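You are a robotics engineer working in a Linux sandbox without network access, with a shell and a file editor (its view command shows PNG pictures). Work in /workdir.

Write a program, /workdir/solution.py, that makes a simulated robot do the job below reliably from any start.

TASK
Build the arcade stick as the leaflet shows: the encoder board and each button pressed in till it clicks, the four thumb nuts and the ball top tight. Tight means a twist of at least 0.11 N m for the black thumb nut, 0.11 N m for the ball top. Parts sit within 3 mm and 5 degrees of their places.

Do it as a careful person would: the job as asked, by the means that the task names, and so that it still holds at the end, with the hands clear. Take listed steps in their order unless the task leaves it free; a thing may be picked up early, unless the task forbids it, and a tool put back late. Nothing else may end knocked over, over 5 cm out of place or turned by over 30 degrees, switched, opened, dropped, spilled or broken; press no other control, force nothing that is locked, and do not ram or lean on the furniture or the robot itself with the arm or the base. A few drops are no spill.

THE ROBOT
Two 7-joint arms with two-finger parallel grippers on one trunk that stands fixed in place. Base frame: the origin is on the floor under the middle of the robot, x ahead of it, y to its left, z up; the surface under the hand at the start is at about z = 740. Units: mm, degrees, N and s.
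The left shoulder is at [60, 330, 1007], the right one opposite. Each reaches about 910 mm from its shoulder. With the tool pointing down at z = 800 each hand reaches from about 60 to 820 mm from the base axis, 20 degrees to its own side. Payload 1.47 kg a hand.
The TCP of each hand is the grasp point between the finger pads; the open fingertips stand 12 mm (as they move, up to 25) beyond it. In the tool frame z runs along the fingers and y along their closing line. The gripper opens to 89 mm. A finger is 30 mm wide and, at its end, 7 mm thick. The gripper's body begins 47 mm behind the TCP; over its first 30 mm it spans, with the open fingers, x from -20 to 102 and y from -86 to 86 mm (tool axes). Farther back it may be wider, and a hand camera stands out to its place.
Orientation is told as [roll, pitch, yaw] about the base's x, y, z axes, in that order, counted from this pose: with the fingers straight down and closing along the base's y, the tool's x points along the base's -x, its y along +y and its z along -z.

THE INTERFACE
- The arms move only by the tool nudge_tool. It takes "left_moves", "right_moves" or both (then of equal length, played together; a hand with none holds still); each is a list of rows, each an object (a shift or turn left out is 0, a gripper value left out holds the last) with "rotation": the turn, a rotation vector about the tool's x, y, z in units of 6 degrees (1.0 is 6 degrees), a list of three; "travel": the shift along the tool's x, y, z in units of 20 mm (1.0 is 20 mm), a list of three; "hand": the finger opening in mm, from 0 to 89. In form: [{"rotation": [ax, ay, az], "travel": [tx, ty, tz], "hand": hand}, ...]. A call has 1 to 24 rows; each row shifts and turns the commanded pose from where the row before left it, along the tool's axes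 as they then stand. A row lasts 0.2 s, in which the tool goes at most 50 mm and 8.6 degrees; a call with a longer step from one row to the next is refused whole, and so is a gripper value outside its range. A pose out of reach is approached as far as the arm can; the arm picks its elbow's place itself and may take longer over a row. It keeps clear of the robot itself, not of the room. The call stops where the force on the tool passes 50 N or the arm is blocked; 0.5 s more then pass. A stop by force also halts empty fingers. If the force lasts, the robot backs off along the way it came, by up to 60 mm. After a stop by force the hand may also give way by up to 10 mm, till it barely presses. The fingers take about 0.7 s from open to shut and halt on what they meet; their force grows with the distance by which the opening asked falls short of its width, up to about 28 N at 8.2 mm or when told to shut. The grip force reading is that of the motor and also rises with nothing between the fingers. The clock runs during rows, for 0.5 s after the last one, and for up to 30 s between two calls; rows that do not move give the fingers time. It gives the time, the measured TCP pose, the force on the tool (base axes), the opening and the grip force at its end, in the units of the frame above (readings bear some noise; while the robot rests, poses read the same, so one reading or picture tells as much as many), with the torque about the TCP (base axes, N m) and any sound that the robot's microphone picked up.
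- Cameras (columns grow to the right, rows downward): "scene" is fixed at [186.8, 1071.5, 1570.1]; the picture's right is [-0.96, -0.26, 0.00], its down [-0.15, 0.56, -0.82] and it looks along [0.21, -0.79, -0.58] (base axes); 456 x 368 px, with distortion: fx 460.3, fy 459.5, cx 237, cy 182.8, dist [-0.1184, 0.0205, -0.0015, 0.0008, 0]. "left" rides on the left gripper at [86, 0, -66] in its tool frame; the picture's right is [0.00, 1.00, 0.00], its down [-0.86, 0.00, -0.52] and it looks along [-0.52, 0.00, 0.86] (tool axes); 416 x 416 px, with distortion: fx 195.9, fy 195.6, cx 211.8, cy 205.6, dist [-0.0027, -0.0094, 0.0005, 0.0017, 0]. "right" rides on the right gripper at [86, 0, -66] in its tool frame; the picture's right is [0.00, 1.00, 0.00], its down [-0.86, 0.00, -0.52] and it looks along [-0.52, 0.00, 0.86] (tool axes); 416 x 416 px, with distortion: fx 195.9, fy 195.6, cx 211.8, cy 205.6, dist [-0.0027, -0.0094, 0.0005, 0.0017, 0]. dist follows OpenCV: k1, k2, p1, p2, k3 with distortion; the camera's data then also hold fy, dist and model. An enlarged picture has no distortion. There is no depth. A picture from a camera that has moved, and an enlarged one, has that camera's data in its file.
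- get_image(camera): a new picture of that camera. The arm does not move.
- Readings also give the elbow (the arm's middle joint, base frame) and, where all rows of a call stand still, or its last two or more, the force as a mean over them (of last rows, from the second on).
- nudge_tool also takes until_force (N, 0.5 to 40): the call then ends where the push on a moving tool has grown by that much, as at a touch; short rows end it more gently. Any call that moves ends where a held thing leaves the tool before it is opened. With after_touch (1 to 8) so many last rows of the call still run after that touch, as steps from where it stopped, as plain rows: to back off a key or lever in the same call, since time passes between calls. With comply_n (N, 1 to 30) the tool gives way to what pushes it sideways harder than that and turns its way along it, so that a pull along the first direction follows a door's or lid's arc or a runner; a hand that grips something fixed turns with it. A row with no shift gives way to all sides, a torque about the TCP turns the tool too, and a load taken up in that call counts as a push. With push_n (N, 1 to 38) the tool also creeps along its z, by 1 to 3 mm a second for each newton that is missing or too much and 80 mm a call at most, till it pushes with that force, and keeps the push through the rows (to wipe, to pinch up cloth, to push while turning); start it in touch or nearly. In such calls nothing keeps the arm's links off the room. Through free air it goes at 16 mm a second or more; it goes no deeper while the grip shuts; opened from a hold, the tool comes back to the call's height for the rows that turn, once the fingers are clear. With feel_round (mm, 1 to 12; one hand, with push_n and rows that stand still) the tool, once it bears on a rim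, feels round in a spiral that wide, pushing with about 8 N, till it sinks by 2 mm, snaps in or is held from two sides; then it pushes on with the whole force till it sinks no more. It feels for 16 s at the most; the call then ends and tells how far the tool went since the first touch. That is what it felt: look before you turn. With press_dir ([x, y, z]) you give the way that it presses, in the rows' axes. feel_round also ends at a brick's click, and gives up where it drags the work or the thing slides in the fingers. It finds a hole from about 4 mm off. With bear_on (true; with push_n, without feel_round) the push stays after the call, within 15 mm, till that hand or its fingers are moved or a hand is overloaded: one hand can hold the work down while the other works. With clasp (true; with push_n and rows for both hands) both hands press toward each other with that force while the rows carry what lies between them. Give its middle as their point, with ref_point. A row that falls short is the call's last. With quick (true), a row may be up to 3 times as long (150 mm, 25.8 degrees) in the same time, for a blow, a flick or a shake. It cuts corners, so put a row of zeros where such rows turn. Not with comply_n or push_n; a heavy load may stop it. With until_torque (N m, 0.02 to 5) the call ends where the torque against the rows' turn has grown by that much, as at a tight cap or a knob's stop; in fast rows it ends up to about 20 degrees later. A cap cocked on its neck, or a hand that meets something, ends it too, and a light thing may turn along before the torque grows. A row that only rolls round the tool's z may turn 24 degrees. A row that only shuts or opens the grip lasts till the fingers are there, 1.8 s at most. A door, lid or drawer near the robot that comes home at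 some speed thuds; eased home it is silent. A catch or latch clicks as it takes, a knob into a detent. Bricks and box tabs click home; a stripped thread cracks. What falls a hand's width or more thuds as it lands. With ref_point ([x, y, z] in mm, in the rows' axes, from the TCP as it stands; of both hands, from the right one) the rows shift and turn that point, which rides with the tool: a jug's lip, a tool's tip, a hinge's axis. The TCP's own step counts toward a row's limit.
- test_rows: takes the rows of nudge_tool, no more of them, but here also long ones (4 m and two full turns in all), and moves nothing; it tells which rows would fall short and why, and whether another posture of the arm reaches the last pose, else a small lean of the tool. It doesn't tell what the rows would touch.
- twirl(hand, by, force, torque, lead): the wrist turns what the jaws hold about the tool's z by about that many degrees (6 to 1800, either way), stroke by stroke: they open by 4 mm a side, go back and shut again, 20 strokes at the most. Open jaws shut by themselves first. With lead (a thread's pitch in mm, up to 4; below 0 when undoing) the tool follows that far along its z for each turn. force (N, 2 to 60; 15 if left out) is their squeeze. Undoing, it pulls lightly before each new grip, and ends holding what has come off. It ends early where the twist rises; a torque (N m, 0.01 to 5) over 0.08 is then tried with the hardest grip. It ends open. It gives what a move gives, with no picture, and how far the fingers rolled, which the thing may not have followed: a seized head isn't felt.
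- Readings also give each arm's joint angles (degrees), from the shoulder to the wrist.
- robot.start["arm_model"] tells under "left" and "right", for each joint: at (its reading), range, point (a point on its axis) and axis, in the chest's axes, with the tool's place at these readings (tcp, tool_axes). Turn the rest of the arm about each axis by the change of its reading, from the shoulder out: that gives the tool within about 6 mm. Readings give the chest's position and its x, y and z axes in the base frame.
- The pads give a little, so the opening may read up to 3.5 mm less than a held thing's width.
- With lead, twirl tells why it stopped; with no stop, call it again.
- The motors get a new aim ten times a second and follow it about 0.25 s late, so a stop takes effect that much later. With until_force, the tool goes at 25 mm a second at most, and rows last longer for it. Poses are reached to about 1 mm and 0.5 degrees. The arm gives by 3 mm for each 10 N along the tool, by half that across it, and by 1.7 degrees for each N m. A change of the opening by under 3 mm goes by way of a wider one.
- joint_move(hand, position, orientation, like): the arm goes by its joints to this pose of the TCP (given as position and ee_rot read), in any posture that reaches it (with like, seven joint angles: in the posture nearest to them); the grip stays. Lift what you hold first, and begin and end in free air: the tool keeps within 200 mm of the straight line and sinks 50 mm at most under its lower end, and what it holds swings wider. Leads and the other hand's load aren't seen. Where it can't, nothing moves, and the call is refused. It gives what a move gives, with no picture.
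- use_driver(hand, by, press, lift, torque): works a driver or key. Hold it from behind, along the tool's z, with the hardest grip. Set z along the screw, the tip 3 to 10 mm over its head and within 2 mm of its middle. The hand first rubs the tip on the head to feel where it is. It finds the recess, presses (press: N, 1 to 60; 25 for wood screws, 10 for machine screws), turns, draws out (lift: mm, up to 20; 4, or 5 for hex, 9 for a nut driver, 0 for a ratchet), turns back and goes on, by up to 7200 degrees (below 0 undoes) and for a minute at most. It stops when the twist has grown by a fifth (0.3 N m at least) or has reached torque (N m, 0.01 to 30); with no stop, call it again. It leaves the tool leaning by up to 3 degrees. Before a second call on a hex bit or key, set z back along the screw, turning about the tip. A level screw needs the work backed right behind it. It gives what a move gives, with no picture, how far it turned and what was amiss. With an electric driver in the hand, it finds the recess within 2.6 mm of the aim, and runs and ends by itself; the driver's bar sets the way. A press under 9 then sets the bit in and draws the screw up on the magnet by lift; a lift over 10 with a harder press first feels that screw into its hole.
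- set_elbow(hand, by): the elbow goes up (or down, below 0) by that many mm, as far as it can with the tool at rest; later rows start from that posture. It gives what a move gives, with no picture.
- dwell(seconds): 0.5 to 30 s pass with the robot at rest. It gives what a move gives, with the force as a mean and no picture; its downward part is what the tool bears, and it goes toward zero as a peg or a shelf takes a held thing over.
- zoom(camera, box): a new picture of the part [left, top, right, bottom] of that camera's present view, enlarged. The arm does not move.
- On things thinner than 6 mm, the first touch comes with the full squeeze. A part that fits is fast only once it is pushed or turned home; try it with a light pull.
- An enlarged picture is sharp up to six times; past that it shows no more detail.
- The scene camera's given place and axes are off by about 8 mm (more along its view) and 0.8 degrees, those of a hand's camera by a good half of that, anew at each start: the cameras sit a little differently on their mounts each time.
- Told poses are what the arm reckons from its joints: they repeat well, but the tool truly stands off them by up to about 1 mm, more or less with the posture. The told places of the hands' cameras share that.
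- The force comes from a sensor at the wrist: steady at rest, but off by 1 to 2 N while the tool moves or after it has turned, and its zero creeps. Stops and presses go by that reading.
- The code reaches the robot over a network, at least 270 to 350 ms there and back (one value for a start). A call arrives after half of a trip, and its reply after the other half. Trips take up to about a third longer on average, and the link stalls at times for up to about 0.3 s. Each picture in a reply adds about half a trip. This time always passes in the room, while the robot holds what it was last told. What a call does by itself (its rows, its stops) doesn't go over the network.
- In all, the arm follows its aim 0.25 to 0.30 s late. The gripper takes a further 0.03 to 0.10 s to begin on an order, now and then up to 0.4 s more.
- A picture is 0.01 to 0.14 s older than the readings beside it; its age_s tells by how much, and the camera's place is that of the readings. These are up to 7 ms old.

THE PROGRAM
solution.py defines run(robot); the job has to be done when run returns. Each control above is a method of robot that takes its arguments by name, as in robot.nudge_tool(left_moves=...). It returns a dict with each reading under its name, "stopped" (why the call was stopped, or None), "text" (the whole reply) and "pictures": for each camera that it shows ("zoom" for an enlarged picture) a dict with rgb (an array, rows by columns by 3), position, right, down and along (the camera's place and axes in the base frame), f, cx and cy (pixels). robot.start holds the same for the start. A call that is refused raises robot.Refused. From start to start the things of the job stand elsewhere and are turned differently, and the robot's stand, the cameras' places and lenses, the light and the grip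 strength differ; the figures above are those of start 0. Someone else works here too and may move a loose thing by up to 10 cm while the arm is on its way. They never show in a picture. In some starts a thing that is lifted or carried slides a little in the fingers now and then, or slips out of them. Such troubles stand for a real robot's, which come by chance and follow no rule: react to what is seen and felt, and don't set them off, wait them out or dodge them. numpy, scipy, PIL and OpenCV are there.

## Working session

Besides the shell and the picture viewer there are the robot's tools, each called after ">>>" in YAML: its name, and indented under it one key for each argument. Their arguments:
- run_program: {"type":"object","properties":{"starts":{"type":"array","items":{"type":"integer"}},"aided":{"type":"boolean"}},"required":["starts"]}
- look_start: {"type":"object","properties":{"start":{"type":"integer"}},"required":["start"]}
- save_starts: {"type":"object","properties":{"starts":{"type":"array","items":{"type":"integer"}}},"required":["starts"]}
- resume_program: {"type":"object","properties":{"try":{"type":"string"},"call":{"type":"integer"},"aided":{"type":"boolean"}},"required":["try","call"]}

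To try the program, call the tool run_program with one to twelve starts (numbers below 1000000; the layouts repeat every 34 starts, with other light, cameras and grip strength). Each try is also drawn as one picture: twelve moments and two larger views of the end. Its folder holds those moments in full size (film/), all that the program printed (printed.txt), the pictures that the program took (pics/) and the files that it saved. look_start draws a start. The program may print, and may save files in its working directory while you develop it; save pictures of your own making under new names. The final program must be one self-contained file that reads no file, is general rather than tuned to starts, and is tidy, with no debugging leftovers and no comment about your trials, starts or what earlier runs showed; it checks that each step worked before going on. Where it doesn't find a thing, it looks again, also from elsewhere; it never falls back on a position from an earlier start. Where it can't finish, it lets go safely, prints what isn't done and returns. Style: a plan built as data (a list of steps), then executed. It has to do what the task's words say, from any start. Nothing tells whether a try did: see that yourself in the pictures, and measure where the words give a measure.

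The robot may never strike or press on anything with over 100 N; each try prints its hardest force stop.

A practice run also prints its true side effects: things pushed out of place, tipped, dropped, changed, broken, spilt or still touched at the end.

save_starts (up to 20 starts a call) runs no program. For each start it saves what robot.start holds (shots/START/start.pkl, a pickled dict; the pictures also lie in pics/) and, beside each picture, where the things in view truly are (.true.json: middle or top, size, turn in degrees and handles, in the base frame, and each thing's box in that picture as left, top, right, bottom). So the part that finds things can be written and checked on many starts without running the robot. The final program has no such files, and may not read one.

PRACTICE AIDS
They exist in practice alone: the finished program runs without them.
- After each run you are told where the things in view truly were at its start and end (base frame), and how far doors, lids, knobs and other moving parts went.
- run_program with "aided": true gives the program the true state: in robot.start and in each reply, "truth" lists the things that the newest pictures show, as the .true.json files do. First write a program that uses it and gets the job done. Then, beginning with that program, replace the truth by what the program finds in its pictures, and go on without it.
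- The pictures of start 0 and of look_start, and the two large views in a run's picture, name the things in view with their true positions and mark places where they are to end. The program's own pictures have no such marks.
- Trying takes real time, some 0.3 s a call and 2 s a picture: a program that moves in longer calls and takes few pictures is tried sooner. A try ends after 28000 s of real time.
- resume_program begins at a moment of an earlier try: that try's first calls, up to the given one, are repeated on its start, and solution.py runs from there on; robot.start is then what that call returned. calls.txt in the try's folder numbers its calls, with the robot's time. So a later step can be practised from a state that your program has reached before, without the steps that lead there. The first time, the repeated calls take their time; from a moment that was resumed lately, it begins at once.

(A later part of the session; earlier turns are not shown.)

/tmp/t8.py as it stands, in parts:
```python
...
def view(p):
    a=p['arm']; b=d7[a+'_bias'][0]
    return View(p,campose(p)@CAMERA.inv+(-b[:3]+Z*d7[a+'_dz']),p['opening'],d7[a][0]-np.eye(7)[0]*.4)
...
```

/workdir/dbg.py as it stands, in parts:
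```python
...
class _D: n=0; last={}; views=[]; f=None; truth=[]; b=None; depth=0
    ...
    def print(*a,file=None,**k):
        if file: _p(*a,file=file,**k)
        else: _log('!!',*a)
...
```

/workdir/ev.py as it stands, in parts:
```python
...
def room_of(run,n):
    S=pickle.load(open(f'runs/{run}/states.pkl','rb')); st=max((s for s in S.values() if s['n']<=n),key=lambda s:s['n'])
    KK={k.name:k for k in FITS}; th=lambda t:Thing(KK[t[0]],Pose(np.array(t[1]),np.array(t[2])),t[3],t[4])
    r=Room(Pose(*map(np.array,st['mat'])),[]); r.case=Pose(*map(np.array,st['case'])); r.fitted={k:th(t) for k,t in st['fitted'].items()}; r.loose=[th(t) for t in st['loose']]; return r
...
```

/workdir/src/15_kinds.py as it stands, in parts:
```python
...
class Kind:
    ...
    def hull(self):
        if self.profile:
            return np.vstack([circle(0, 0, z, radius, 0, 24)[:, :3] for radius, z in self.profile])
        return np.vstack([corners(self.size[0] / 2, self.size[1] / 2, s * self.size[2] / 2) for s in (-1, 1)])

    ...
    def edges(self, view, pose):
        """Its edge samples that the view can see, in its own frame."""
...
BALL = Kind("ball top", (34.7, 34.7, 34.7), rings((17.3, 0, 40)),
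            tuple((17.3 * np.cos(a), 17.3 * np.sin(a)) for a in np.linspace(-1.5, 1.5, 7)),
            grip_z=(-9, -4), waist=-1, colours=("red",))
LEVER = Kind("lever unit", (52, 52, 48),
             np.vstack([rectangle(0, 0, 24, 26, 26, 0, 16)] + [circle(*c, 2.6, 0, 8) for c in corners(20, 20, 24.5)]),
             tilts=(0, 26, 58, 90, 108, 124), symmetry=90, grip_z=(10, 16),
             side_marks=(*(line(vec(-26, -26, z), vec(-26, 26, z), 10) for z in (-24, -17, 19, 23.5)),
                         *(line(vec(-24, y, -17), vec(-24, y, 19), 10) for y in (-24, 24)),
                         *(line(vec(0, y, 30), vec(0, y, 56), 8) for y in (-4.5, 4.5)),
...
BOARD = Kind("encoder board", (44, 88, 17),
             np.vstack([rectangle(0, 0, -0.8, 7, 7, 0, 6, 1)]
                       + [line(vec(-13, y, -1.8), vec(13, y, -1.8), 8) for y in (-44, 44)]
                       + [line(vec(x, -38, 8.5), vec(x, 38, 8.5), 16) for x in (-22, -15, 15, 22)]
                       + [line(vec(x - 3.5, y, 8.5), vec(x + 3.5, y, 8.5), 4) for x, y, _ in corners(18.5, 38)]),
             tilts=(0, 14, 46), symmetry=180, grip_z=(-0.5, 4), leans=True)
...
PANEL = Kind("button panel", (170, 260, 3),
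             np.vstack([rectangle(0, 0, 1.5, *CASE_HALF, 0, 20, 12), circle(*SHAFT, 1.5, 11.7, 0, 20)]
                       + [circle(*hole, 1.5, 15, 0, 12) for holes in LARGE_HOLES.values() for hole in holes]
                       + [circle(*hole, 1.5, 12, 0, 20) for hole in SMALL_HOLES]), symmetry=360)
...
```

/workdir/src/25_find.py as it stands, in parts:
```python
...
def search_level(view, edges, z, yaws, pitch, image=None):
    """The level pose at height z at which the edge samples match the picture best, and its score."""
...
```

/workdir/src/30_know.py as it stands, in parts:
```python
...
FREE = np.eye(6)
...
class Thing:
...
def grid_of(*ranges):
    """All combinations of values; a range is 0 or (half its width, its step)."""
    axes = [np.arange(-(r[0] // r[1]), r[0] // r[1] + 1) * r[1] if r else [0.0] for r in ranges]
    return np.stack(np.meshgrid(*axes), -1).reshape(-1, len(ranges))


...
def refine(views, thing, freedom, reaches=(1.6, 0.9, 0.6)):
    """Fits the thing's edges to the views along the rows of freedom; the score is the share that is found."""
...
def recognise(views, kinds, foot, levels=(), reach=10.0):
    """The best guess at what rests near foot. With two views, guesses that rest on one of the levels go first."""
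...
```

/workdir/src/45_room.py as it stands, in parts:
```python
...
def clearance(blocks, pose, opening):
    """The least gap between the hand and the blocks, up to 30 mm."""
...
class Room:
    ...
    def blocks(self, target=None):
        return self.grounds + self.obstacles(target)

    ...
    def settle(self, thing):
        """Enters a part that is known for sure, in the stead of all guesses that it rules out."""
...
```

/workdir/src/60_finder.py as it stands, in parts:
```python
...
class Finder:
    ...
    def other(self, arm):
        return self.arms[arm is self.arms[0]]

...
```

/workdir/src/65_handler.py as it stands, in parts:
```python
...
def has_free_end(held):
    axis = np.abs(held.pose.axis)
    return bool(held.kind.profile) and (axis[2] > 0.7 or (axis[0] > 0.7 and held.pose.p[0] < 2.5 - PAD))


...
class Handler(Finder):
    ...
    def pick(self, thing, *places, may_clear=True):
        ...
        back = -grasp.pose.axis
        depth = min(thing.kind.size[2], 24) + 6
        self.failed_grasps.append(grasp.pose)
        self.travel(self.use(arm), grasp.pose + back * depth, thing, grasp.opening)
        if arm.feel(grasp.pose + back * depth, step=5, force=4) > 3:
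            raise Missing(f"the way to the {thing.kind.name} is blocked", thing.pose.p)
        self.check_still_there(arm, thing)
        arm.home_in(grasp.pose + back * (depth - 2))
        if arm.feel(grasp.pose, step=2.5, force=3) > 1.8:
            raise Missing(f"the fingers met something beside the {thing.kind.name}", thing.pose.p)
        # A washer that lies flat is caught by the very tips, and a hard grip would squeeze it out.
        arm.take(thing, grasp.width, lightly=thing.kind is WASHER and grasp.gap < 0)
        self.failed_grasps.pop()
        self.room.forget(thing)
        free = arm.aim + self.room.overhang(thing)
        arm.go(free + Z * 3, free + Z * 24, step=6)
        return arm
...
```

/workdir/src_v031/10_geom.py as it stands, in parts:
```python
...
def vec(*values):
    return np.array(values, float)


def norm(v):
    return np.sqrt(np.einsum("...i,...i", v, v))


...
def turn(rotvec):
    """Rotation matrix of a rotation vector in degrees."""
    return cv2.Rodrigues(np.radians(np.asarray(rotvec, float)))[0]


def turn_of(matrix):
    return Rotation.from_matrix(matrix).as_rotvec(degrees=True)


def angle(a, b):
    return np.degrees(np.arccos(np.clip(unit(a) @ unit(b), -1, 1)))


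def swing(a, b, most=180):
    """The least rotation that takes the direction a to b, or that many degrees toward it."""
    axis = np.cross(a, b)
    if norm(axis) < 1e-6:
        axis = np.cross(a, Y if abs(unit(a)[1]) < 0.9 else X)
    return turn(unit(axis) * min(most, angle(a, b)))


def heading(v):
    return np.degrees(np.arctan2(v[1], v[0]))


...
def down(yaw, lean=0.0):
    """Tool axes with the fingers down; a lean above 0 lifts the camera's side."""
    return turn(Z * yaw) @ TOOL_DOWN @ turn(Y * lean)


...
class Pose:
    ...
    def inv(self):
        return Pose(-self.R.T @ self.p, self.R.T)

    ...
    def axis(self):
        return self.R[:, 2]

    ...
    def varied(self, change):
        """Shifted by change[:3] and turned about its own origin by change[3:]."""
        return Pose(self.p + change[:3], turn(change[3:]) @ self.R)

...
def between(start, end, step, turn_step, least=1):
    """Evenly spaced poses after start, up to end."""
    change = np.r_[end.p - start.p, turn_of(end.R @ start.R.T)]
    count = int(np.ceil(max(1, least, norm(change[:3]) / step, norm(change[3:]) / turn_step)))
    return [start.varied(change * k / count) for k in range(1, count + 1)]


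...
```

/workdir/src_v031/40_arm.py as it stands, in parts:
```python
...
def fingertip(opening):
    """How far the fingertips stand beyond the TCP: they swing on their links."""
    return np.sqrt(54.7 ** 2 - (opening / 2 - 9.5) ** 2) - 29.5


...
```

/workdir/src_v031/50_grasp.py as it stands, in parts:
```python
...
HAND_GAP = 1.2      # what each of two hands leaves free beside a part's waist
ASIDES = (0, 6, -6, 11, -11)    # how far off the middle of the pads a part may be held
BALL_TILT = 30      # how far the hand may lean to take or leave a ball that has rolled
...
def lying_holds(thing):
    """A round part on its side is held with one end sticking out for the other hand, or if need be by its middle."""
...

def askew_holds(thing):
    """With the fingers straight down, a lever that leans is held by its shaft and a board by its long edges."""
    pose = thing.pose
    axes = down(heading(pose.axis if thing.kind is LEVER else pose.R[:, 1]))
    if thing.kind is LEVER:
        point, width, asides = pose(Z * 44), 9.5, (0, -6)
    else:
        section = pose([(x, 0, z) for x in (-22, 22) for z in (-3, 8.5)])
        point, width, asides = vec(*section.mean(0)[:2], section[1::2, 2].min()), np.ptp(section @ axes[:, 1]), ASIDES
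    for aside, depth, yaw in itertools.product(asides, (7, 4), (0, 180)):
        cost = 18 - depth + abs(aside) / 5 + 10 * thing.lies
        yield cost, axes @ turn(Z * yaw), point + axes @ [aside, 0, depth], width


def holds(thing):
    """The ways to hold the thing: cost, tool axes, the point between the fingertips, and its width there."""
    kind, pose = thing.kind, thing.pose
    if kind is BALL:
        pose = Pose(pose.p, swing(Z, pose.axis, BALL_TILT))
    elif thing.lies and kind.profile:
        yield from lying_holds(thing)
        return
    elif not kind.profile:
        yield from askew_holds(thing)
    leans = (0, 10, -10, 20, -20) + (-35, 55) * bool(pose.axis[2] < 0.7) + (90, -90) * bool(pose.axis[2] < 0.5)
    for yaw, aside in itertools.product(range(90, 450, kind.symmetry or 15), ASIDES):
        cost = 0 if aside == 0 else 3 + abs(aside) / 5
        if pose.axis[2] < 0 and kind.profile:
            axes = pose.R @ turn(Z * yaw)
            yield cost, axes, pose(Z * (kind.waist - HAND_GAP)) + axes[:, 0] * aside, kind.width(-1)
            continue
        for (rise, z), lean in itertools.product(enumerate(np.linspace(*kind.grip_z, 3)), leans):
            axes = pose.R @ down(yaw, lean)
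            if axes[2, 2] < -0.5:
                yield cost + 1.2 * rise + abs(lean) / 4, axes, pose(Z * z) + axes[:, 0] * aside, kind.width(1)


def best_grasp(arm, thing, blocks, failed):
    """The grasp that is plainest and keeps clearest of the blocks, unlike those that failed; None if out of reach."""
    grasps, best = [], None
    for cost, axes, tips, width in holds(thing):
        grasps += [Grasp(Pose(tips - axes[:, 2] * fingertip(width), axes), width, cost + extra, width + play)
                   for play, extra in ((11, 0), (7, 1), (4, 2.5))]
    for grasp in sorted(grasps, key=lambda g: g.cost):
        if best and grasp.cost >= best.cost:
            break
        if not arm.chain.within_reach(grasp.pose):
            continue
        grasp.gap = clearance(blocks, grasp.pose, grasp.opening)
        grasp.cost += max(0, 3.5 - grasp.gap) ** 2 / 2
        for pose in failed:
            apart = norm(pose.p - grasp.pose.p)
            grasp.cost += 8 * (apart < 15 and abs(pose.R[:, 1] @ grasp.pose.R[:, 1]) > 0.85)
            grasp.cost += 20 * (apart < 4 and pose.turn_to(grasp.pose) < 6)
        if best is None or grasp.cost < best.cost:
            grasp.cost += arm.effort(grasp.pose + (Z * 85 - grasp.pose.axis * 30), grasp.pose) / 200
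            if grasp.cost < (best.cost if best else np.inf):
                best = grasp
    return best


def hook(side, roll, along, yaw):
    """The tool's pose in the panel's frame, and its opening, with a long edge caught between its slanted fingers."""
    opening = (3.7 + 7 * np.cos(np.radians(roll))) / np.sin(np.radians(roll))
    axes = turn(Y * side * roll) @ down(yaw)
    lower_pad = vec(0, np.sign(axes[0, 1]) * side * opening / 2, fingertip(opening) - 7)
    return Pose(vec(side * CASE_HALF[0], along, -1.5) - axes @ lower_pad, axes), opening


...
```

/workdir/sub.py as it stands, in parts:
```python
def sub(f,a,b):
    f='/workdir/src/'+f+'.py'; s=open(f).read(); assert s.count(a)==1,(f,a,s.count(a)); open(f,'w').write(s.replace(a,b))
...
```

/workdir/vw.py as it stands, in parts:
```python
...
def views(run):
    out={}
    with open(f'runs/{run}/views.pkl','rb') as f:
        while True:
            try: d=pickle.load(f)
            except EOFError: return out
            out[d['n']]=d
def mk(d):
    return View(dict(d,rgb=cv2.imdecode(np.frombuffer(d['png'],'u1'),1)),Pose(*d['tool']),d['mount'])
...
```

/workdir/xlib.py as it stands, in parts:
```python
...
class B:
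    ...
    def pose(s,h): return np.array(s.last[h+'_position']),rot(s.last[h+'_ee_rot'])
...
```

```bash
cd /workdir; cat src/25_find.py; sed -n '/^class Thing/,/^def small_thing/p' src/30_know.py | head -150; sed -n '/^def single_thing/,/^def large_things/p' src/30_know.py; cat src/05_kit.py src/12_block.py
```

```text
# ---------------------------------------------------------------- the case

RIM = rectangle(0, 0, -1, *CASE_HALF, 1, 50, 12)
MAT_TINT = np.float32([-2.5, 1.5, 1.5])


def ground_of(view, z, pitch, border=20):
    """A level grid over what the view shows at height z."""
    ends = view.on_level((corners(1, 1)[:, :2] + 1) * view.size / 2, z)
    low, high = np.maximum(ends.min(0), view.pose.p - 420) - border, np.minimum(ends.max(0), view.pose.p + 420) + border
    xs, ys = np.arange(low[0], high[0], pitch), np.arange(low[1], high[1], pitch)
    return np.dstack(np.meshgrid(xs, ys, [z], indexing="ij"))


def faces_camera(view, edges, up=Z):
    """Whether the upright wall under each edge sample is turned toward the camera."""
    return ((view.pose.p - edges[:, :3]) * np.cross(edges[:, 3:6], up)).sum(1) > -2


def search_level(view, edges, z, yaws, pitch, image=None):
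    """The level pose at height z at which the edge samples match the picture best, and its score."""
    half = int(norm(edges[:, :2]).max() / pitch) + 2
    grid = ground_of(view, z, pitch, half * pitch)
    uv = view.project(grid)
    if image is None:
        slope = -edge_grain(sample(view.tones, uv)) * [1, -1]
    else:
        slope = np.dstack(np.gradient(cv2.GaussianBlur(sample(image, uv), (0, 0), 1.0)))
        slope /= norm(slope)[..., None] + 3
    slope, best = np.float32(slope * view.inside(uv)[..., None]), (None, -1.0)
    for yaw in yaws:
        turned = placed(edges, Pose(np.zeros(3), turn(Z * yaw)))
        normal = np.cross(turned[:, 3:6], Z)[:, :2]
        kernel = np.zeros((2 * half + 1, 2 * half + 1, 2), np.float32)
        cells = np.round(turned[:, :2] / pitch).astype(int) + half
        np.add.at(kernel, (cells[:, 0], cells[:, 1]), doubled(normal) if image is None else normal * turned[:, 6:7])
        score = cv2.matchTemplate(slope, kernel, cv2.TM_CCORR) / len(edges)
        if score.max() > best[1]:
            row, column = np.unravel_index(score.argmax(), score.shape)
            best = Pose(grid[row + half, column + half], turn(Z * yaw)), score.max()
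    return best


def calibrate(views, case):
    """The camera's mount and the case's pose that best explain the rim in all views."""
    def moved(x):
        return case.varied(np.r_[x[7:10], 0, 0, x[10]])

    def misses(x):
        rim = moved(x)(RIM[:, :3])
        out = [x[:7] * [0.05, 0.05, 0.05, 0.5, 0.5, 0.5, 5]]
        for view, (found, normal, seen) in zip(views, matches):
            view.set_mount(x[:7])
            out.append(((view.project(rim) - found) * normal).sum(1)[seen])
        return np.concatenate(out)

    x = np.zeros(11)
    for reach in (16, 10, 5, 2, 2):
        edges, matches = placed(RIM, moved(x)), []
        for view in views:
            view.set_mount(x[:7])
            found, normal, seen = match_edges(view, edges, reach, view.rgb @ MAT_TINT if reach > 2 else view.gray, 4)
            matches.append((found, normal, seen & ~faces_camera(view, edges)))
        x = least_squares(misses, x, loss="cauchy", f_scale=reach / 3).x
    return x[:7], moved(x), np.mean(np.abs(misses(x)) < 0.7)
class Thing:
    kind: Kind
    pose: Pose
    colour: str = ""
    score: float = 0.0

    @property
    def hull(self):
        return self.pose(self.kind.hull)

    @property
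    def foot(self):
        return vec(*self.pose.p[:2], self.hull[:, 2].min())

    @property
    def blocks(self):
        top = Pose(vec(*self.pose.p[:2], self.hull[:, 2].max()), turn(Z * self.pose.yaw))
        if self.kind.profile or self.lies:
            return [Block(top, radius=norm((self.hull - top.p)[:, :2]).max())]
        return [Block(top, vec(*self.kind.size[:2]) / 2)] + [Block(top + Z * 44, radius=5)] * (self.kind is LEVER)

    @property
    def lies(self):
        return abs(self.pose.axis[2]) < 0.5

    def matches(self, kind, colour):
        return self.kind is kind and colour in ("", self.colour)

    def overlaps(self, other):
        return any(a.blocks[0].aside(b.pose.p) < min(b.kind.size[0] / 3, 5) for a, b in ((self, other), (other, self)))


def doubt(thing):
    return -thing.score


def grid_of(*ranges):
    """All combinations of values; a range is 0 or (half its width, its step)."""
    axes = [np.arange(-(r[0] // r[1]), r[0] // r[1] + 1) * r[1] if r else [0.0] for r in ranges]
    return np.stack(np.meshgrid(*axes), -1).reshape(-1, len(ranges))


def best_change(views, thing, changes):
    """The thing after that one of the changes of its pose with which its edges match the views best."""
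    turns = Rotation.from_rotvec(changes[:, 3:], degrees=True).as_matrix() if changes[:, 3:].any() else None
    scores = 0
    for view in views:
        edges = placed(thing.kind.edges(view, thing.pose), thing.pose)
        uv, normal = view.trace(edges)
        if turns is None:
            uv = uv + (view.project(thing.pose.p + changes[:, :3]) - view.project(thing.pose.p))[:, None]
        else:
            turned = (edges[:, :3] - thing.pose.p) @ turns.transpose(0, 2, 1)
            uv = view.project(turned + thing.pose.p + changes[:, None, :3])
        scores = scores + sample(view.grain, uv).reshape(len(uv), -1) @ doubled(normal).ravel() / len(edges)
    return replace(thing, pose=thing.pose.varied(changes[scores.argmax()]), score=scores.max() / len(views))


def refine(views, thing, freedom, reaches=(1.6, 0.9, 0.6)):
    """Fits the thing's edges to the views along the rows of freedom; the score is the share that is found."""
    pose = thing.pose
    for reach in reaches:
        parts = []
        for view in views:
            edges, scale = placed(thing.kind.edges(view, pose), pose), view.scale(pose.p)
            found, normal, seen = match_edges(view, edges, max(1.5, reach * scale))
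            trust = seen * np.clip(4 * (sample(view.grain, found) * doubled(normal)).sum(1) - 0.5, 0, 1)
            points, normal = edges[:, :3], normal / max(1.0, 0.4 * scale)
            moves = freedom[:, None, :3] + np.cross(np.radians(freedom[:, None, 3:]), points - pose.p)
            uv = view.project(points)
            slopes = ((view.project(points + moves) - uv) * normal).sum(2).T
            parts.append((slopes, ((found - uv) * normal).sum(1), trust))
        slopes, misses, trust = map(np.concatenate, zip(*parts))
        x = np.zeros(len(freedom))
        for slack in (3 * reach, 2 * reach, reach, reach):
            weighted = slopes.T * trust / (1 + ((misses - slopes @ x) / slack) ** 2)
            x = np.linalg.solve(weighted @ slopes + 0.02 * np.eye(len(x)), weighted @ misses)
        shares = [np.mean(trust * np.exp(-(misses - slopes @ x) ** 2)) for slopes, misses, trust in parts]
        pose = pose.varied(x @ freedom)
    return replace(thing, pose=pose, score=(np.mean(shares) + np.min(shares)) / 2)


def depth_ways(views, thing):
    """Shifts along the first view's sight line and across both sight lines, and the two ways to lean."""
    first, second = (unit(thing.pose.p - view.pose.p) for view in views)
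    return vec([*first, 0, 0, 0], [*unit(np.cross(first, second)), 0, 0, 0], *FREE[3:5])


def leaning(views, thing):
    """Finds the height and the lean of a thing that roughly fits the first of two views."""
    thing = best_change(views, thing, grid_of((30, 2), 0, (24, 4), (24, 4)) @ depth_ways(views, thing))
    thing = best_change(views, thing, grid_of((3, 1), (3, 1), (3, 1), 0, 0, (3, 1.5)))
    return refine(views, thing, FREE, (2.5, 1.6, 0.9, 0.6))


def resting(views, thing, levels):
    """Finds the height of a thing that fits the first of two views, which may disagree a little sideways."""
    first, second, ways = views[0], copy.copy(views[1]), depth_ways(views, thing)
    moved = best_change([second], thing, grid_of((26, 0.7), (2, 0.25), 0, 0) @ ways)
    slack = ways[1, :3] * ((moved.pose.p - thing.pose.p) @ ways[1, :3])
    second.pose += -slack
    thing = refine([first, second], replace(moved, pose=moved.pose + -slack), FREE[[0, 1, 2, 5]])
    rise = min((level - thing.foot[2] for level in levels), key=abs, default=99)
    if abs(rise) > 2.2:
        return replace(thing, score=0.7 * thing.score)
    return replace(thing, pose=Pose(first.on_level(first.project(thing.pose.p), thing.pose.p[2] + rise), thing.pose.R))


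def recognise(views, kinds, foot, levels=(), reach=10.0):
    """The best guess at what rests near foot. With two views, guesses that rest on one of the levels go first."""
    first, guesses = views[0], []
    step = np.clip(3 / first.scale(foot), 0.8, 1.4)
    shifts = grid_of((reach, step), (reach, step), 0, 0, 0, 0)
    for kind in kinds:
        rough = sorted((best_change([first], Thing(kind, rest + foot), shifts) for rest in kind.rests), key=doubt)
        best_of_tilt = {round(thing.pose.axis[2], 1): thing for thing in reversed(rough)}
        guesses += [refine([first], thing, FREE if kind.leans and len(views) == 1 else LEVEL, (2, 1))
                    for thing in dict.fromkeys([*rough[:3], *best_of_tilt.values()])]
    if len(views) == 2:
        things = [resting(views, thing, levels) for thing in guesses if not thing.kind.leans]
        if all(thing.score < 0.45 for thing in things):
            tilted = [leaning(views, thing) for thing in sorted(guesses, key=doubt)[:6] if thing.kind is not BALL]
            things += [replace(thing, score=thing.score * (0.75 if thing.kind.profile else 1)) for thing in tilted]
        guesses = [replace(thing, score=thing.score * (thing.foot[2] > min(levels, default=0) - 9)) for thing in things]
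    return coloured(first, min(guesses, key=doubt))


def coloured(view, thing):
    """The thing with its colour named; it loses its score if its kind cannot look so."""
    kind = thing.kind
    if kind is BOARD:
        return replace(thing, score=thing.score * (1 if shows_chip(view, thing.pose) else 0.7))
    colour = colour_at(view, thing.pose.p, 0.42 * min(kind.size[:2]))
    return replace(thing, colour=colour, score=thing.score * (colour in (kind.colours or [colour])))


def shows_chip(view, board):
    """Whether the board's middle is dark and its ends are blue, if only palely where they shine."""
    spots = (view.project(board(circle(0, y, -1.5, 4, 0, 8)[:, :3])) for y in (0, -24, 24))
    chip, *ends = (np.median(sample(view.rgb, spot), axis=0) for spot in spots)
    return all(blue > max(1.12 * red, 1.7 * chip[2]) for red, _, blue in ends)


def colour_at(view, point, radius):
    """Names the colour round a point by its richest pixels, or its tone by what lies about it."""
    uv, scale = view.project(point), view.scale(point)
    disc = np.vstack([circle(0, 0, 0, radius * share, 0, 16)[:, :2] for share in (0.4, 0.6, 0.8, 1)])
    pixels = sample(view.rgb, uv + disc * scale)
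    richness = np.ptp(pixels, axis=1) / (pixels.max(1) + 25)
    if np.percentile(richness, 75) > 0.38:
def single_thing(view, kind, level):
    """The best match in the view for a part that there is only one of, with its foot at that height."""
    middle = Pose(vec(*view.pose.p[:2], level + kind.size[2] / 2))
    edges, pitch = kind.edges(view, middle), 4.0 if kind is PANEL else 2.0
    pose, _ = search_level(view, edges, middle.p[2] + np.median(edges[:, 2]), range(0, kind.symmetry or 1, 5), pitch)
    thing = Thing(kind, Pose(vec(*pose.p[:2], middle.p[2]), pose.R))
    return coloured(view, refine([view], thing, LEVEL, (2 * pitch, 2, 1)))


def in_fingers(view, thing):
    """A held thing as its hand's camera sees it; its distance from the camera is taken on trust."""
    ray, closing = unit(thing.pose.p - view.pose.p), view.tool.R[:, 1]
    ways = vec([*np.cross(closing, ray), 0, 0, 0], [*closing, 0, 0, 0], [*ray, 0, 0, 0], [0, 0, 0, *closing])
    ways[3] *= thing.kind is not BALL
    unmoved = refine([view], thing, ways)
    moved = best_change([view], thing, grid_of((12, 0.3), 0, (6, 3), 0) @ ways)
    moved = refine([view], best_change([view], moved, grid_of((3, 0.3), 0, (4, 2), (24, 3)) @ ways), ways)
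    seen = moved if moved.score > unmoved.score + 0.05 else unmoved
    return replace(seen, pose=seen.pose + ray * ((thing.pose.p - seen.pose.p) @ ray))


def dark_spot(view, ball):
    """The direction from the ball's middle to the spot that looks most like its hole, and how dark that is."""
    ball = refine([view], ball, view.pose.R.T[:2] @ FREE[:3], (2.5, 1.6, 0.9))
    radius, spots = ball.kind.size[0] / 2, grid_of((68, 1.5), (68, 1.5), 0)
    facing = swing(Z, view.pose.p - ball.pose.p)
    turns = facing @ Rotation.from_rotvec(spots[norm(spots) < 68], degrees=True).as_matrix()

    def ring(span):
        ways = unit(circle(0, 0, radius, span, 0, 12)[:, :3])
        return sample(view.rgb, view.project(ball.pose.p + radius * ways @ turns.transpose(0, 2, 1))).T
    red, green, _ = ring(4.6)
    darkness = 1 - (ring(1.9)[0].mean(0) + 8) / (np.percentile(np.clip(2 * (red - green), 0, red), 20, axis=0) + 8)
    return turns[darkness.argmax(), :, 2], darkness.max()


def with_hole(views, ball):
    """The ball with its axis through the hole that one of the views shows; None if they show none."""
    way, darkness = max((dark_spot(view, ball) for view in views), key=lambda spot: spot[1])
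    return replace(ball, pose=Pose(ball.pose.p, swing(-Z, way))) if darkness > 0.22 else None

# ---------------------------------------------------------------- the kit (mm)
# The case's frame lies in the middle of its rim, with y toward the lever's end.

CASE_HALF = (85.0, 130.0)
FLOOR, MAT, TABLE, DECK = -51.0, -55.0, -66.0, 3.0     # levels in the case's frame; the deck is the fitted panel
SHAFT = (-4, 78)
STUDS = ((-73, 118), (73, -118), (-73, -118), (73, 118))
LARGE_HOLES = {"blue": ((-39, 14), (0, 14)), "red": ((-25, -23), (14, -23)),
               "yellow": ((-25, -60), (14, -60)), "green": ((-31, -97), (8, -97))}
SMALL_HOLES = ((62, 62), (62, 28))
BUTTON_DEPTH = 17.4     # how far a button sinks into its hole before it is pressed

# The kit's work mat and what stands on it and round it, in the frame of the case as it is set out.
MAT_EXTENT = ((-196, 146), (-410, 410))
TABLE_EXTENT = ((-242, 320), (-520, 440))
LEAFLET_FOOT, LEAFLET_SPAN = 215, (-200, 300)
TRAY_EDGE, BASKET_EDGE = -468, 435
CORNER = (-705, -682)       # where the shelves behind the robot meet the wall on its right
STANDS = ([((-149, -145), (y - 2, y + 2), MAT + 8) for y in (149, 101, 53, 5)]
          + [((-151, -143), (-52, -44), MAT + 12), ((-112, -106), (-348, -342), MAT + 12),
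             ((89, 118), (-359, -302), MAT + 12), ((-159, -135), (-122, -98), MAT + 12),
             ((71, 87), (222, 358), MAT + 22), ((-137, -121), (222, 358), MAT + 22)])


@dataclass(eq=False)
class Block:
    """An obstacle that stands on the table: a rounded box up to the height of its pose."""
    pose: Pose
    half: tuple = (0.0, 0.0)
    radius: float = 0.0

    @property
    def top(self):
        return self.pose.p[2]

    def aside(self, points):
        beyond = np.abs((points - self.pose.p) @ self.pose.R[:, :2]) - self.half
        return norm(np.maximum(beyond, 0)) + np.minimum(beyond.max(-1), 0) - self.radius

    def distance(self, points):
        aside, above = self.aside(points), points[..., 2] - self.top
        return np.where((aside > 0) & (above > 0), np.hypot(aside, above), np.maximum(aside, above))
```

```bash
cd /workdir; export OMP_NUM_THREADS=1 OPENBLAS_NUM_THREADS=1; sed -n '/^def room_of/,/^def pairs/p' ev.py | head -12; sed -n '/^ATTEMPTS/,$p' src/80_plan.py | tail -45; cat > t.py <<'E'
from ev import *
np.set_printoptions(suppress=True,precision=1)
V=views('031_start62'); room=room_of('031_start62',60)
vs=[mk(V[56]),mk(V[58])]
t=recognise(vs,[BOARD],vec(593.5,-302,742),[740,751],8); print(t.pose.p,t.pose.R.round(2)*100,t.score)
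room.settle(t); B=room.blocks(t); out=[]
for cost,axes,tips,w in holds(t):
    p=Pose(tips-axes[:,2]*fingertip(w),axes); g=[clearance([b],p,w+4) for b in B]
    out.append((cost+max(0,3.5-min(g))**2/2,cost,min(g),int(np.argmin(g)),np.round(g[1:3],1),t.pose.inv(tips),round(angle(p.axis,-t.pose.axis)),round(p.yaw)))
for o in sorted(out,key=lambda o:o[0])[:14]: print(*[round(x,1) if isinstance(x,float) else x for x in o])
print([(x.kind.name,x.pose.p,round(x.score,2)) for x in room.likely if norm(x.pose.p-t.pose.p)<90])
E
python3 t.py; grep -E 'best_grasp R <.*encoder|feel R' runs/024_start28/log.txt | head -4 | cut -c1-200
```

```text
def room_of(run,n):
    S=pickle.load(open(f'runs/{run}/states.pkl','rb')); st=max((s for s in S.values() if s['n']<=n),key=lambda s:s['n'])
    KK={k.name:k for k in FITS}; th=lambda t:Thing(KK[t[0]],Pose(np.array(t[1]),np.array(t[2])),t[3],t[4])
    r=Room(Pose(*map(np.array,st['mat'])),[]); r.case=Pose(*map(np.array,st['case'])); r.fitted={k:th(t) for k,t in st['fitted'].items()}; r.loose=[th(t) for t in st['loose']]; return r
def pairs(run):
ATTEMPTS = 8


def perform(builder, step):
    """Does the step's actions. One that fails is tried again; if the part has gone astray, all are."""
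    actions = list(step.actions)
    for builder.attempt in range(ATTEMPTS):
        try:
            if builder.attempt and builder.room:
                builder.recover()
            while actions:
                actions[0](builder, step)
                actions.pop(0)
            return True
        except Trouble as trouble:
            print(f"{step.title}: {trouble}")
            if isinstance(trouble, Lost):
                break
            if isinstance(trouble, Missing):
                builder.room.fitted.pop(step, None)
                builder.room.changed.append(trouble.place)
                actions = list(step.actions)
    return False


def run(robot):
    builder = Builder(robot)
    undone = list(PLAN)
    while undone and perform(builder, undone[0]):
        undone.pop(0)
    try:
        if builder.room:
            builder.recover()
            for arm in builder.arms:
                builder.park(arm)
    except Trouble as trouble:
        print(f"the hands could not be drawn back: {trouble}")
    print("not done: " + "; ".join(step.title for step in undone) if undone else "the arcade stick is built")
[ 593.9 -302.5  749.7] [[-59. -77.  24.]
 [ 72. -64. -28.]
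 [ 37.   1.  93.]] 0.7968081254815166
35.2 8.9 -3.7 2 [10.  -3.7] [  0.  -10.8  -0.2] 10 -141
35.2 8.9 -3.7 2 [10.  -3.7] [  0.  -10.8  -0.2] 10 39
37.5 6.2 -4.4 13 [ 9.9 -4.4] [0.  0.  1.8] 20 -141
37.5 6.2 -4.4 13 [ 9.9 -4.4] [0.  0.  1.8] 20 39
39.2 10.1 -4.1 13 [12.2 -1.7] [  0.  -10.8   2.1] 10 -141
39.2 10.1 -4.1 13 [12.2 -1.7] [  0.  -10.8   2.1] 10 39
41.4 11.6 -4.2 2 [12.  -4.2] [ 0.  -5.6  1.9] 20 -141
41.4 11.6 -4.2 2 [12.  -4.2] [ 0.  -5.6  1.9] 20 39
42.1 12.6 -4.2 13 [11.9  1.3] [ 0.  10.3  7.8] 20 39
42.1 12.6 -4.2 13 [11.9  1.3] [ 0.  10.3  7.8] 20 -141
43.9 7.4 -5.0 13 [11.9 -2.3] [0. 0. 4.] 20 -141
43.9 7.4 -5.0 13 [11.9 -2.3] [0. 0. 4.] 20 39
48.4 14.0 -4.8 1 [-4.8  6.2] [-2.5 -0.1 -3.5] 21 -141
48.4 14.0 -4.8 1 [-4.8  6.2] [-2.5 -0.1 -3.5] 21 39
[('encoder board', array([ 593.9, -302.5,  749.7]), 1.0)]
37 76s feel R [349.9  75.6 821.1]y4.4t0 -> 9.29  at [ 0.1 -0.3  9.3] F[0.0, -0.2, 0.4] j3=3
58 147s best_grasp R <blue encoder [ 594.3 -302.9  751.1] t22 1.00> -> G([ 610.7 -301.1  773.6]y-140.5t29 c36.0 gap-3.3 o51)  
61 158s feel R [ 621.9 -302.3  793.6]y-140.5t29 -> 0.16  at [-1.6  0.   0.2] F[-0.3, 0.1, 0.0] j3=2
65 165s feel R [ 610.7 -301.1  773.6]y-140.5t29 -> 2.79  at [ 1.5 -0.6  2.3] F[-0.1, 0.4, 0.8] j3=2
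```

```bash
cd /workdir; export OMP_NUM_THREADS=1 OPENBLAS_NUM_THREADS=1; cat > e.py <<'E'
from sub import *
between('50_grasp','def askew_holds','def holds(thing)','''def askew_holds(thing):
    """With the fingers more upright than the part, a lever is held by its shaft and a board by its long edges."""
    pose = thing.pose
    for lean in (0,) if thing.kind is LEVER else (0, 8, 15):
        axes = swing(Z, pose.axis, lean) @ down(heading(pose.axis if thing.kind is LEVER else pose.R[:, 1]))
        if thing.kind is LEVER:
            point, width, asides = pose(Z * 44), 9.5, (0, -6)
        else:
            section = pose([(x, 0, z) for x in (-22, 22) for z in (-3, 8.5)]) @ axes
            point, width, asides = axes @ [*section.mean(0)[:2], section[1::2, 2].max()], np.ptp(section[:, 1]), ASIDES
        for aside, depth, yaw in itertools.product(asides, (7, 4), (0, 180)):
            cost = 18 - depth + abs(aside) / 5 + 10 * thing.lies
            yield cost, axes @ turn(Z * yaw), point + axes @ [aside, 0, depth], width


def upturned_holds(thing):
    """A round part on its head is held by its foot, for the other hand to take, or if need be aslant by its middle."""
    kind, pose = thing.kind, thing.pose
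    radii, heights = np.transpose(kind.profile)
    for yaw, aside, lean in itertools.product(range(0, 360, 15), ASIDES, (0, 12, -12, 22, -22)):
        axes = pose.R @ turn(Z * yaw) @ turn(Y * lean)
        z, width = (2, 2 * np.interp(0, heights, radii)) if lean else (kind.waist - HAND_GAP, kind.width(-1))
        cost = 3 * bool(aside) + abs(aside) / 5 + 15 * bool(lean) + abs(lean) / 4
        yield cost, axes, pose(Z * z) + axes[:, 0] * aside, width


''')
between('50_grasp','def holds(thing)','def best_grasp','''def holds(thing):
    """The ways to hold the thing: cost, tool axes, the point between the fingertips, and its width there."""
    kind, pose = thing.kind, thing.pose
    if kind is BALL:
        pose = Pose(pose.p, swing(Z, pose.axis, BALL_TILT))
    elif not kind.profile:
        yield from askew_holds(thing)
    elif pose.axis[2] < 0.5:
        yield from lying_holds(thing) if thing.lies else upturned_holds(thing)
        return
    leans = (0, 10, -10, 20, -20) + (-35, 55) * bool(pose.axis[2] < 0.7) + (90, -90) * bool(pose.axis[2] < 0.5)
    for yaw, aside in itertools.product(range(90, 450, kind.symmetry or 15), ASIDES):
        for (rise, z), lean in itertools.product(enumerate(np.linspace(*kind.grip_z, 3)), leans):
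            axes, cost = pose.R @ down(yaw, lean), 3 * bool(aside) + abs(aside) / 5 + 1.2 * rise + abs(lean) / 4
            if axes[2, 2] < -0.5:
                yield cost, axes, pose(Z * z) + axes[:, 0] * aside, kind.width(1)


''')
sub('65_handler','(axis[2] > 0.7 or (axis[0]','(axis[2] > 0.99 or (axis[0]')
sub('65_handler','step=2.5, force=3) > 1.8:','step=2.5, force=3) > 1.8 + np.clip(1 - grasp.gap, 0, 1.5):')
E
python3 e.py; python3 t.py | head -9; grep -n 'def swing' -A8 src/10_geom.py; sed -n 1,60p sim.py | cut -c1-220
```

```text
[ 593.9 -302.5  749.7] [[-59. -77.  24.]
 [ 72. -64. -28.]
 [ 37.   1.  93.]] 0.7968081254815166
15.5 14.0 1.8 1 [1.8 5. ] [-0.8 -0.  -0.7] 13 -141
15.5 14.0 1.8 1 [1.8 5. ] [-0.8 -0.  -0.7] 13 39
16.7 15.2 1.8 1 [1.8 5. ] [-0.8 -6.  -0.7] 13 -141
16.7 15.2 1.8 1 [1.8 5. ] [-0.8 -6.  -0.7] 13 39
16.7 15.2 1.8 1 [1.8 5. ] [-0.8  6.  -0.7] 13 -141
16.7 15.2 1.8 1 [1.8 5. ] [-0.8  6.  -0.7] 13 39
33:def swing(a, b, most=180):
34-    """The least rotation that takes the direction a to b, or that many degrees toward it."""
35-    axis = np.cross(a, b)
36-    if norm(axis) < 1e-6:
37-        axis = np.cross(a, Y if abs(unit(a)[1]) < 0.9 else X)
38-    return turn(unit(axis) * min(most, angle(a, b)))
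39-
40-
41-def heading(v):
"""crude offline stand-in (renderer + contacts) to exercise all code paths: sim.py N [slip prob] [seed] [extra files]"""
from dev import *
import json,os,time,dev
KS={'lever unit':LEVER,'button panel':PANEL,'shaft sleeve':SLEEVE,'dust washer':WASHER,'encoder board':BOARD,'black thumb nut':NUT,'large button':LARGE}
COL=dict(red=(210,40,35),yellow=(215,180,30),green=(30,150,55),blue=(35,75,200),white=(235,235,235),black=(40,40,42))
class Sim:
    class Refused(Exception): pass
    def __init__(s,n,slip,seed):
        s.rng=np.random.default_rng(seed); s.slip=slip; s.start=pickle.load(open(f'/workdir/shots/{n}/start.pkl','rb')); s.st=dict(s.start); s.t=0
        s.A={k:Arm(s,k) for k in('left','right')}
        T=json.load(open(glob.glob(f'/workdir/shots/{n}/pics/*scene.true.json')[0]))['things']
        s.case=Pose([vec(*t['centre'][:2],806)+[25,-290,0] for t in T if 'panel' in t['name']][0]); s.room=Room(s.case,list(s.A.values()))
        for a in s.A.values(): a.chain.corner=vec(-1e4,-1e4); a.obj=None
        cols=[c for c in LARGE_HOLES for _ in (0,1)]; s.T=[]
        for t in T:
            k=KS[t['name']]; R=turn(Z*(t['yaw']+(90 if k in(BOARD,PANEL) else 0)))@turn(Y*t['tilt']*(k is not BOARD))
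            s.T.append(Thing(k,Pose(vec(*t['centre'])+Z*(k is PANEL)*.5,R),cols.pop() if k is LARGE else 'black',1.))
        for k,c in [(LARGE,c) for c in cols]+[(SMALL,'white')]*2+[(BALL,'red')]:
            while True:
                p=s.case([s.rng.uniform(-170,120),s.rng.uniform(-380,-170),0])
                if all(norm((p-t.pose.p)[:2])>60 for t in s.T) and len(s.room.levels(p))==1: break
            s.T.append(Thing(k,Pose(p,Rotation.random(random_state=seed).as_matrix() if k is BALL and seed%2 else np.eye(3)),c,1.))
        for t in s.T:
            t.state=0
            if t.kind is not PANEL: s.drop(t)
    def seat(s,t,tol=1.2):
        for st in FULL:
            if st.kind is t.kind and norm((s.case(st.seat.p)-t.pose(Z*-17*(t.kind is BALL)))[:2])<tol and t.pose.axis[2]>.98: return st
    def support(s,t):
        st=s.seat(t)
        if st: return s.case(st.seat.p)[2]+{NUT:4.5-t.state*.7/360,BALL:6-t.state/360,LARGE:1.3*(not t.state),SMALL:1.3*(not t.state)}.get(t.kind,0)
        st=s.seat(t,6)
        if st: return s.case(st.seat.p)[2]+st.fit.entry
        return max([0]+[b.top for b in s.room.grounds+[s.room.box(*x) for x in STANDS] if b.aside(t.pose.p)<0])+t.pose.p[2]-t.foot[2]
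    def drop(s,t):
        if t.kind not in(BALL,BOARD,PANEL) and (t.kind.profile or t.lies): a=angle(t.pose.axis,Z); t.pose=Pose(t.pose.p,turn(Z*heading(t.pose.axis))@turn(Y*min(t.kind.tilts,key=lambda x:abs(x-a))))
        t.pose=Pose(vec(*t.pose.p[:2],s.support(t)),t.pose.R)
        if t.kind is PANEL and s.seat(t): s.room.fitted[1]=t
    def set(s,a,pose,j=None):
        a.pose=pose; j=a.chain.solve(pose) if j is None else j
        if j is not None: a.joints=np.array(j)
        else:
            tool=a.chain.forward(a.joints)[0]; a.joints[6]+=np.sign(a.chain.axes[6]@a.chain.tool.axis)*turn_of(tool.R.T@pose.R)[2]; s.msg.append('NOIK')
        if a.obj: a.obj.pose=pose@a.hold
    def reply(s,dt,stopped=None,**k):
        s.t+=dt+.35
        for n,a in s.A.items(): s.st.update({n+'_position':a.pose.p.round(2).tolist(),n+'_ee_rot':roll_pitch_yaw(a.pose.R@TOOL_DOWN),n+'_joint angles':a.joints.round(1).tolist(),n+'_gripper_width':a.opening,n+'_elbow':a.
        return dict(s.st,time_s=s.t,stopped=stopped,text='\n'.join(list(dict.fromkeys(s.msg))+[stopped or '']),**k)
    def grip(s,a,w):
        if a.obj:
            if w>a.opening:
                t,a.obj=a.obj,None
                if all(b.obj is not t for b in s.A.values()):
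                    if t.pose.p[2]-s.support(t)>25 and t.kind not in (BALL,BOARD): t.pose=Pose(t.pose.p+s.rng.normal(0,12,3),turn(Z*s.rng.uniform(0,360))@turn(Y*s.rng.choice(t.kind.tilts)))
                    s.drop(t)
            else: return
        for t in s.T:
            h=a.pose.inv(t.hull); c=a.pose.inv(t.pose.p); end=-np.sign((a.pose.R.T@t.pose.axis)[2] if abs(t.pose.axis@a.pose.axis)>.6 else (a.pose.R.T@t.pose.axis)[0]*c[0]); wd=t.kind.width(1 if t.kind is BALL else end) 
            if t.kind is not PANEL and w<wd<a.opening and abs(c[1])<5 and h[:,0].min()<15 and h[:,0].max()>-15 and h[:,2].min()<fingertip(wd) and c[2]>-40:
                a.obj,a.hold,w=t,a.pose.inv@t.pose+-Y*c[1],wd; a.due=s.rng.uniform(40,250) if s.rng.random()<s.slip else 1e9; a.gone=0
```

```bash
cd /workdir; export OMP_NUM_THREADS=1 OPENBLAS_NUM_THREADS=1; cat > e.py <<'E'
from sub import *
sub('30_know','def in_fingers(view, thing):','''def fallen_panel(view, near):
    """The panel at any height and slant about that pose, sought in one plane after the other."""
    guesses, turned = [], copy.copy(view)
    for change in grid_of(0, 0, (48, 12), (24, 8), (24, 8), 0):
        plane = Pose(near.p, turn(Z * near.yaw)).varied(change)
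        turned.pose = plane.inv @ view.pose
        pose, score = search_level(turned, PANEL.marks, 0, range(-20, 21, 5), 5.0)
        guesses.append(Thing(PANEL, plane @ pose, score=score))
    return min((refine([view], guess, FREE, (8, 6, 4, 2, 1)) for guess in sorted(guesses, key=doubt)[:12]), key=doubt)


def in_fingers(view, thing):''')
E
python3 e.py; cat > t.py <<'E'
from ev import *
import time
np.set_printoptions(suppress=True,precision=1)
V=views('031_start45'); room=room_of('031_start45',180)
near=Pose(vec(478.5,106.4,816),turn(Z*15.9))
for n in (188,187,169,170):
    t0=time.time(); t=fallen_panel(mk(V[n]),near); print(n,t.pose.p,round(t.pose.yaw,1),turn_of(swing(Z,t.pose.axis)),round(t.score,2),round(time.time()-t0,1))
    if n==188: P=t
P=refine([mk(V[n]) for n in (188,169)],P,FREE,(8,4,2,1)); print(P.pose.p,P.pose.yaw,turn_of(swing(Z,P.pose.axis)),P.score, P.hull[:4,2])
room.loose=[t for t in room.loose if t.kind is not PANEL]
for side in (-1,1):
    print(side,[round(max(clearance(room.blocks(),P.pose@(hook(side,roll,4.5+s,90)[0]+X*side*5),hook(side,roll,0,90)[1]) for roll in (18,22,26,30)),1) for s in range(-48,49,8)])
E
python3 t.py; sed -n '/^class Pose/,/^def between/p' src/10_geom.py | grep -A4 'def varied\|def yaw'; grep -A6 '^def between' src/10_geom.py; grep -n 'PANEL\|panel' src/80_plan.py
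```

```text
188 [485.6 107.7 813.3] 19.7 [-0.1  4.2  0. ] 0.95 9.9
187 [485.8 108.1 813.3] 19.7 [-0.2  4.2  0. ] 0.93 14.2
169 [481.4 114.1 813.3] 18.2 [-0.1  4.5  0. ] 0.78 13.5
170 [480.4 115.6 814.3] 17.7 [0.  4.2 0. ] 0.59 11.7
[485.5 107.8 814. ] 19.632125172035558 [-0.5  4.3  0. ] 0.3509077781021643 [808.4 821.  816.6 804. ]
-1 [np.float64(6.8), np.float64(5.0), np.float64(4.8), np.float64(4.9), np.float64(4.8), np.float64(4.9), np.float64(4.9), np.float64(5.1), np.float64(6.0), np.float64(7.0), np.float64(7.5), np.float64(8.8), np.float64(10.7)]
1 [np.float64(7.9), np.float64(6.6), np.float64(3.9), np.float64(1.3), np.float64(-1.3), np.float64(-1.2), np.float64(-1.2), np.float64(-1.6), np.float64(-3.8), np.float64(-4.7), np.float64(-4.0), np.float64(-4.5), np.float64(-4.2)]
    def yaw(self):
        return wrap(heading(self.R[:, 1]) - 90)

    def turn_to(self, other):
        return norm(turn_of(other.R @ self.R.T))
--
    def varied(self, change):
        """Shifted by change[:3] and turned about its own origin by change[3:]."""
        return Pose(self.p + change[:3], turn(change[3:]) @ self.R)

    def turned(self, rotation, pivot):
def between(start, end, step, turn_step, least=1):
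    """Evenly spaced poses after start, up to end."""
    change = np.r_[end.p - start.p, turn_of(end.R @ start.R.T)]
    count = int(np.ceil(max(1, least, norm(change[:3]) / step, norm(change[3:]) / turn_step)))
    return [start.varied(change * k / count) for k in range(1, count + 1)]


31:    PANEL: Fit(1.5, (Builder.lay_panel, Builder.feel_panel)),
51:    fitting(PANEL, (0, 0)),
```

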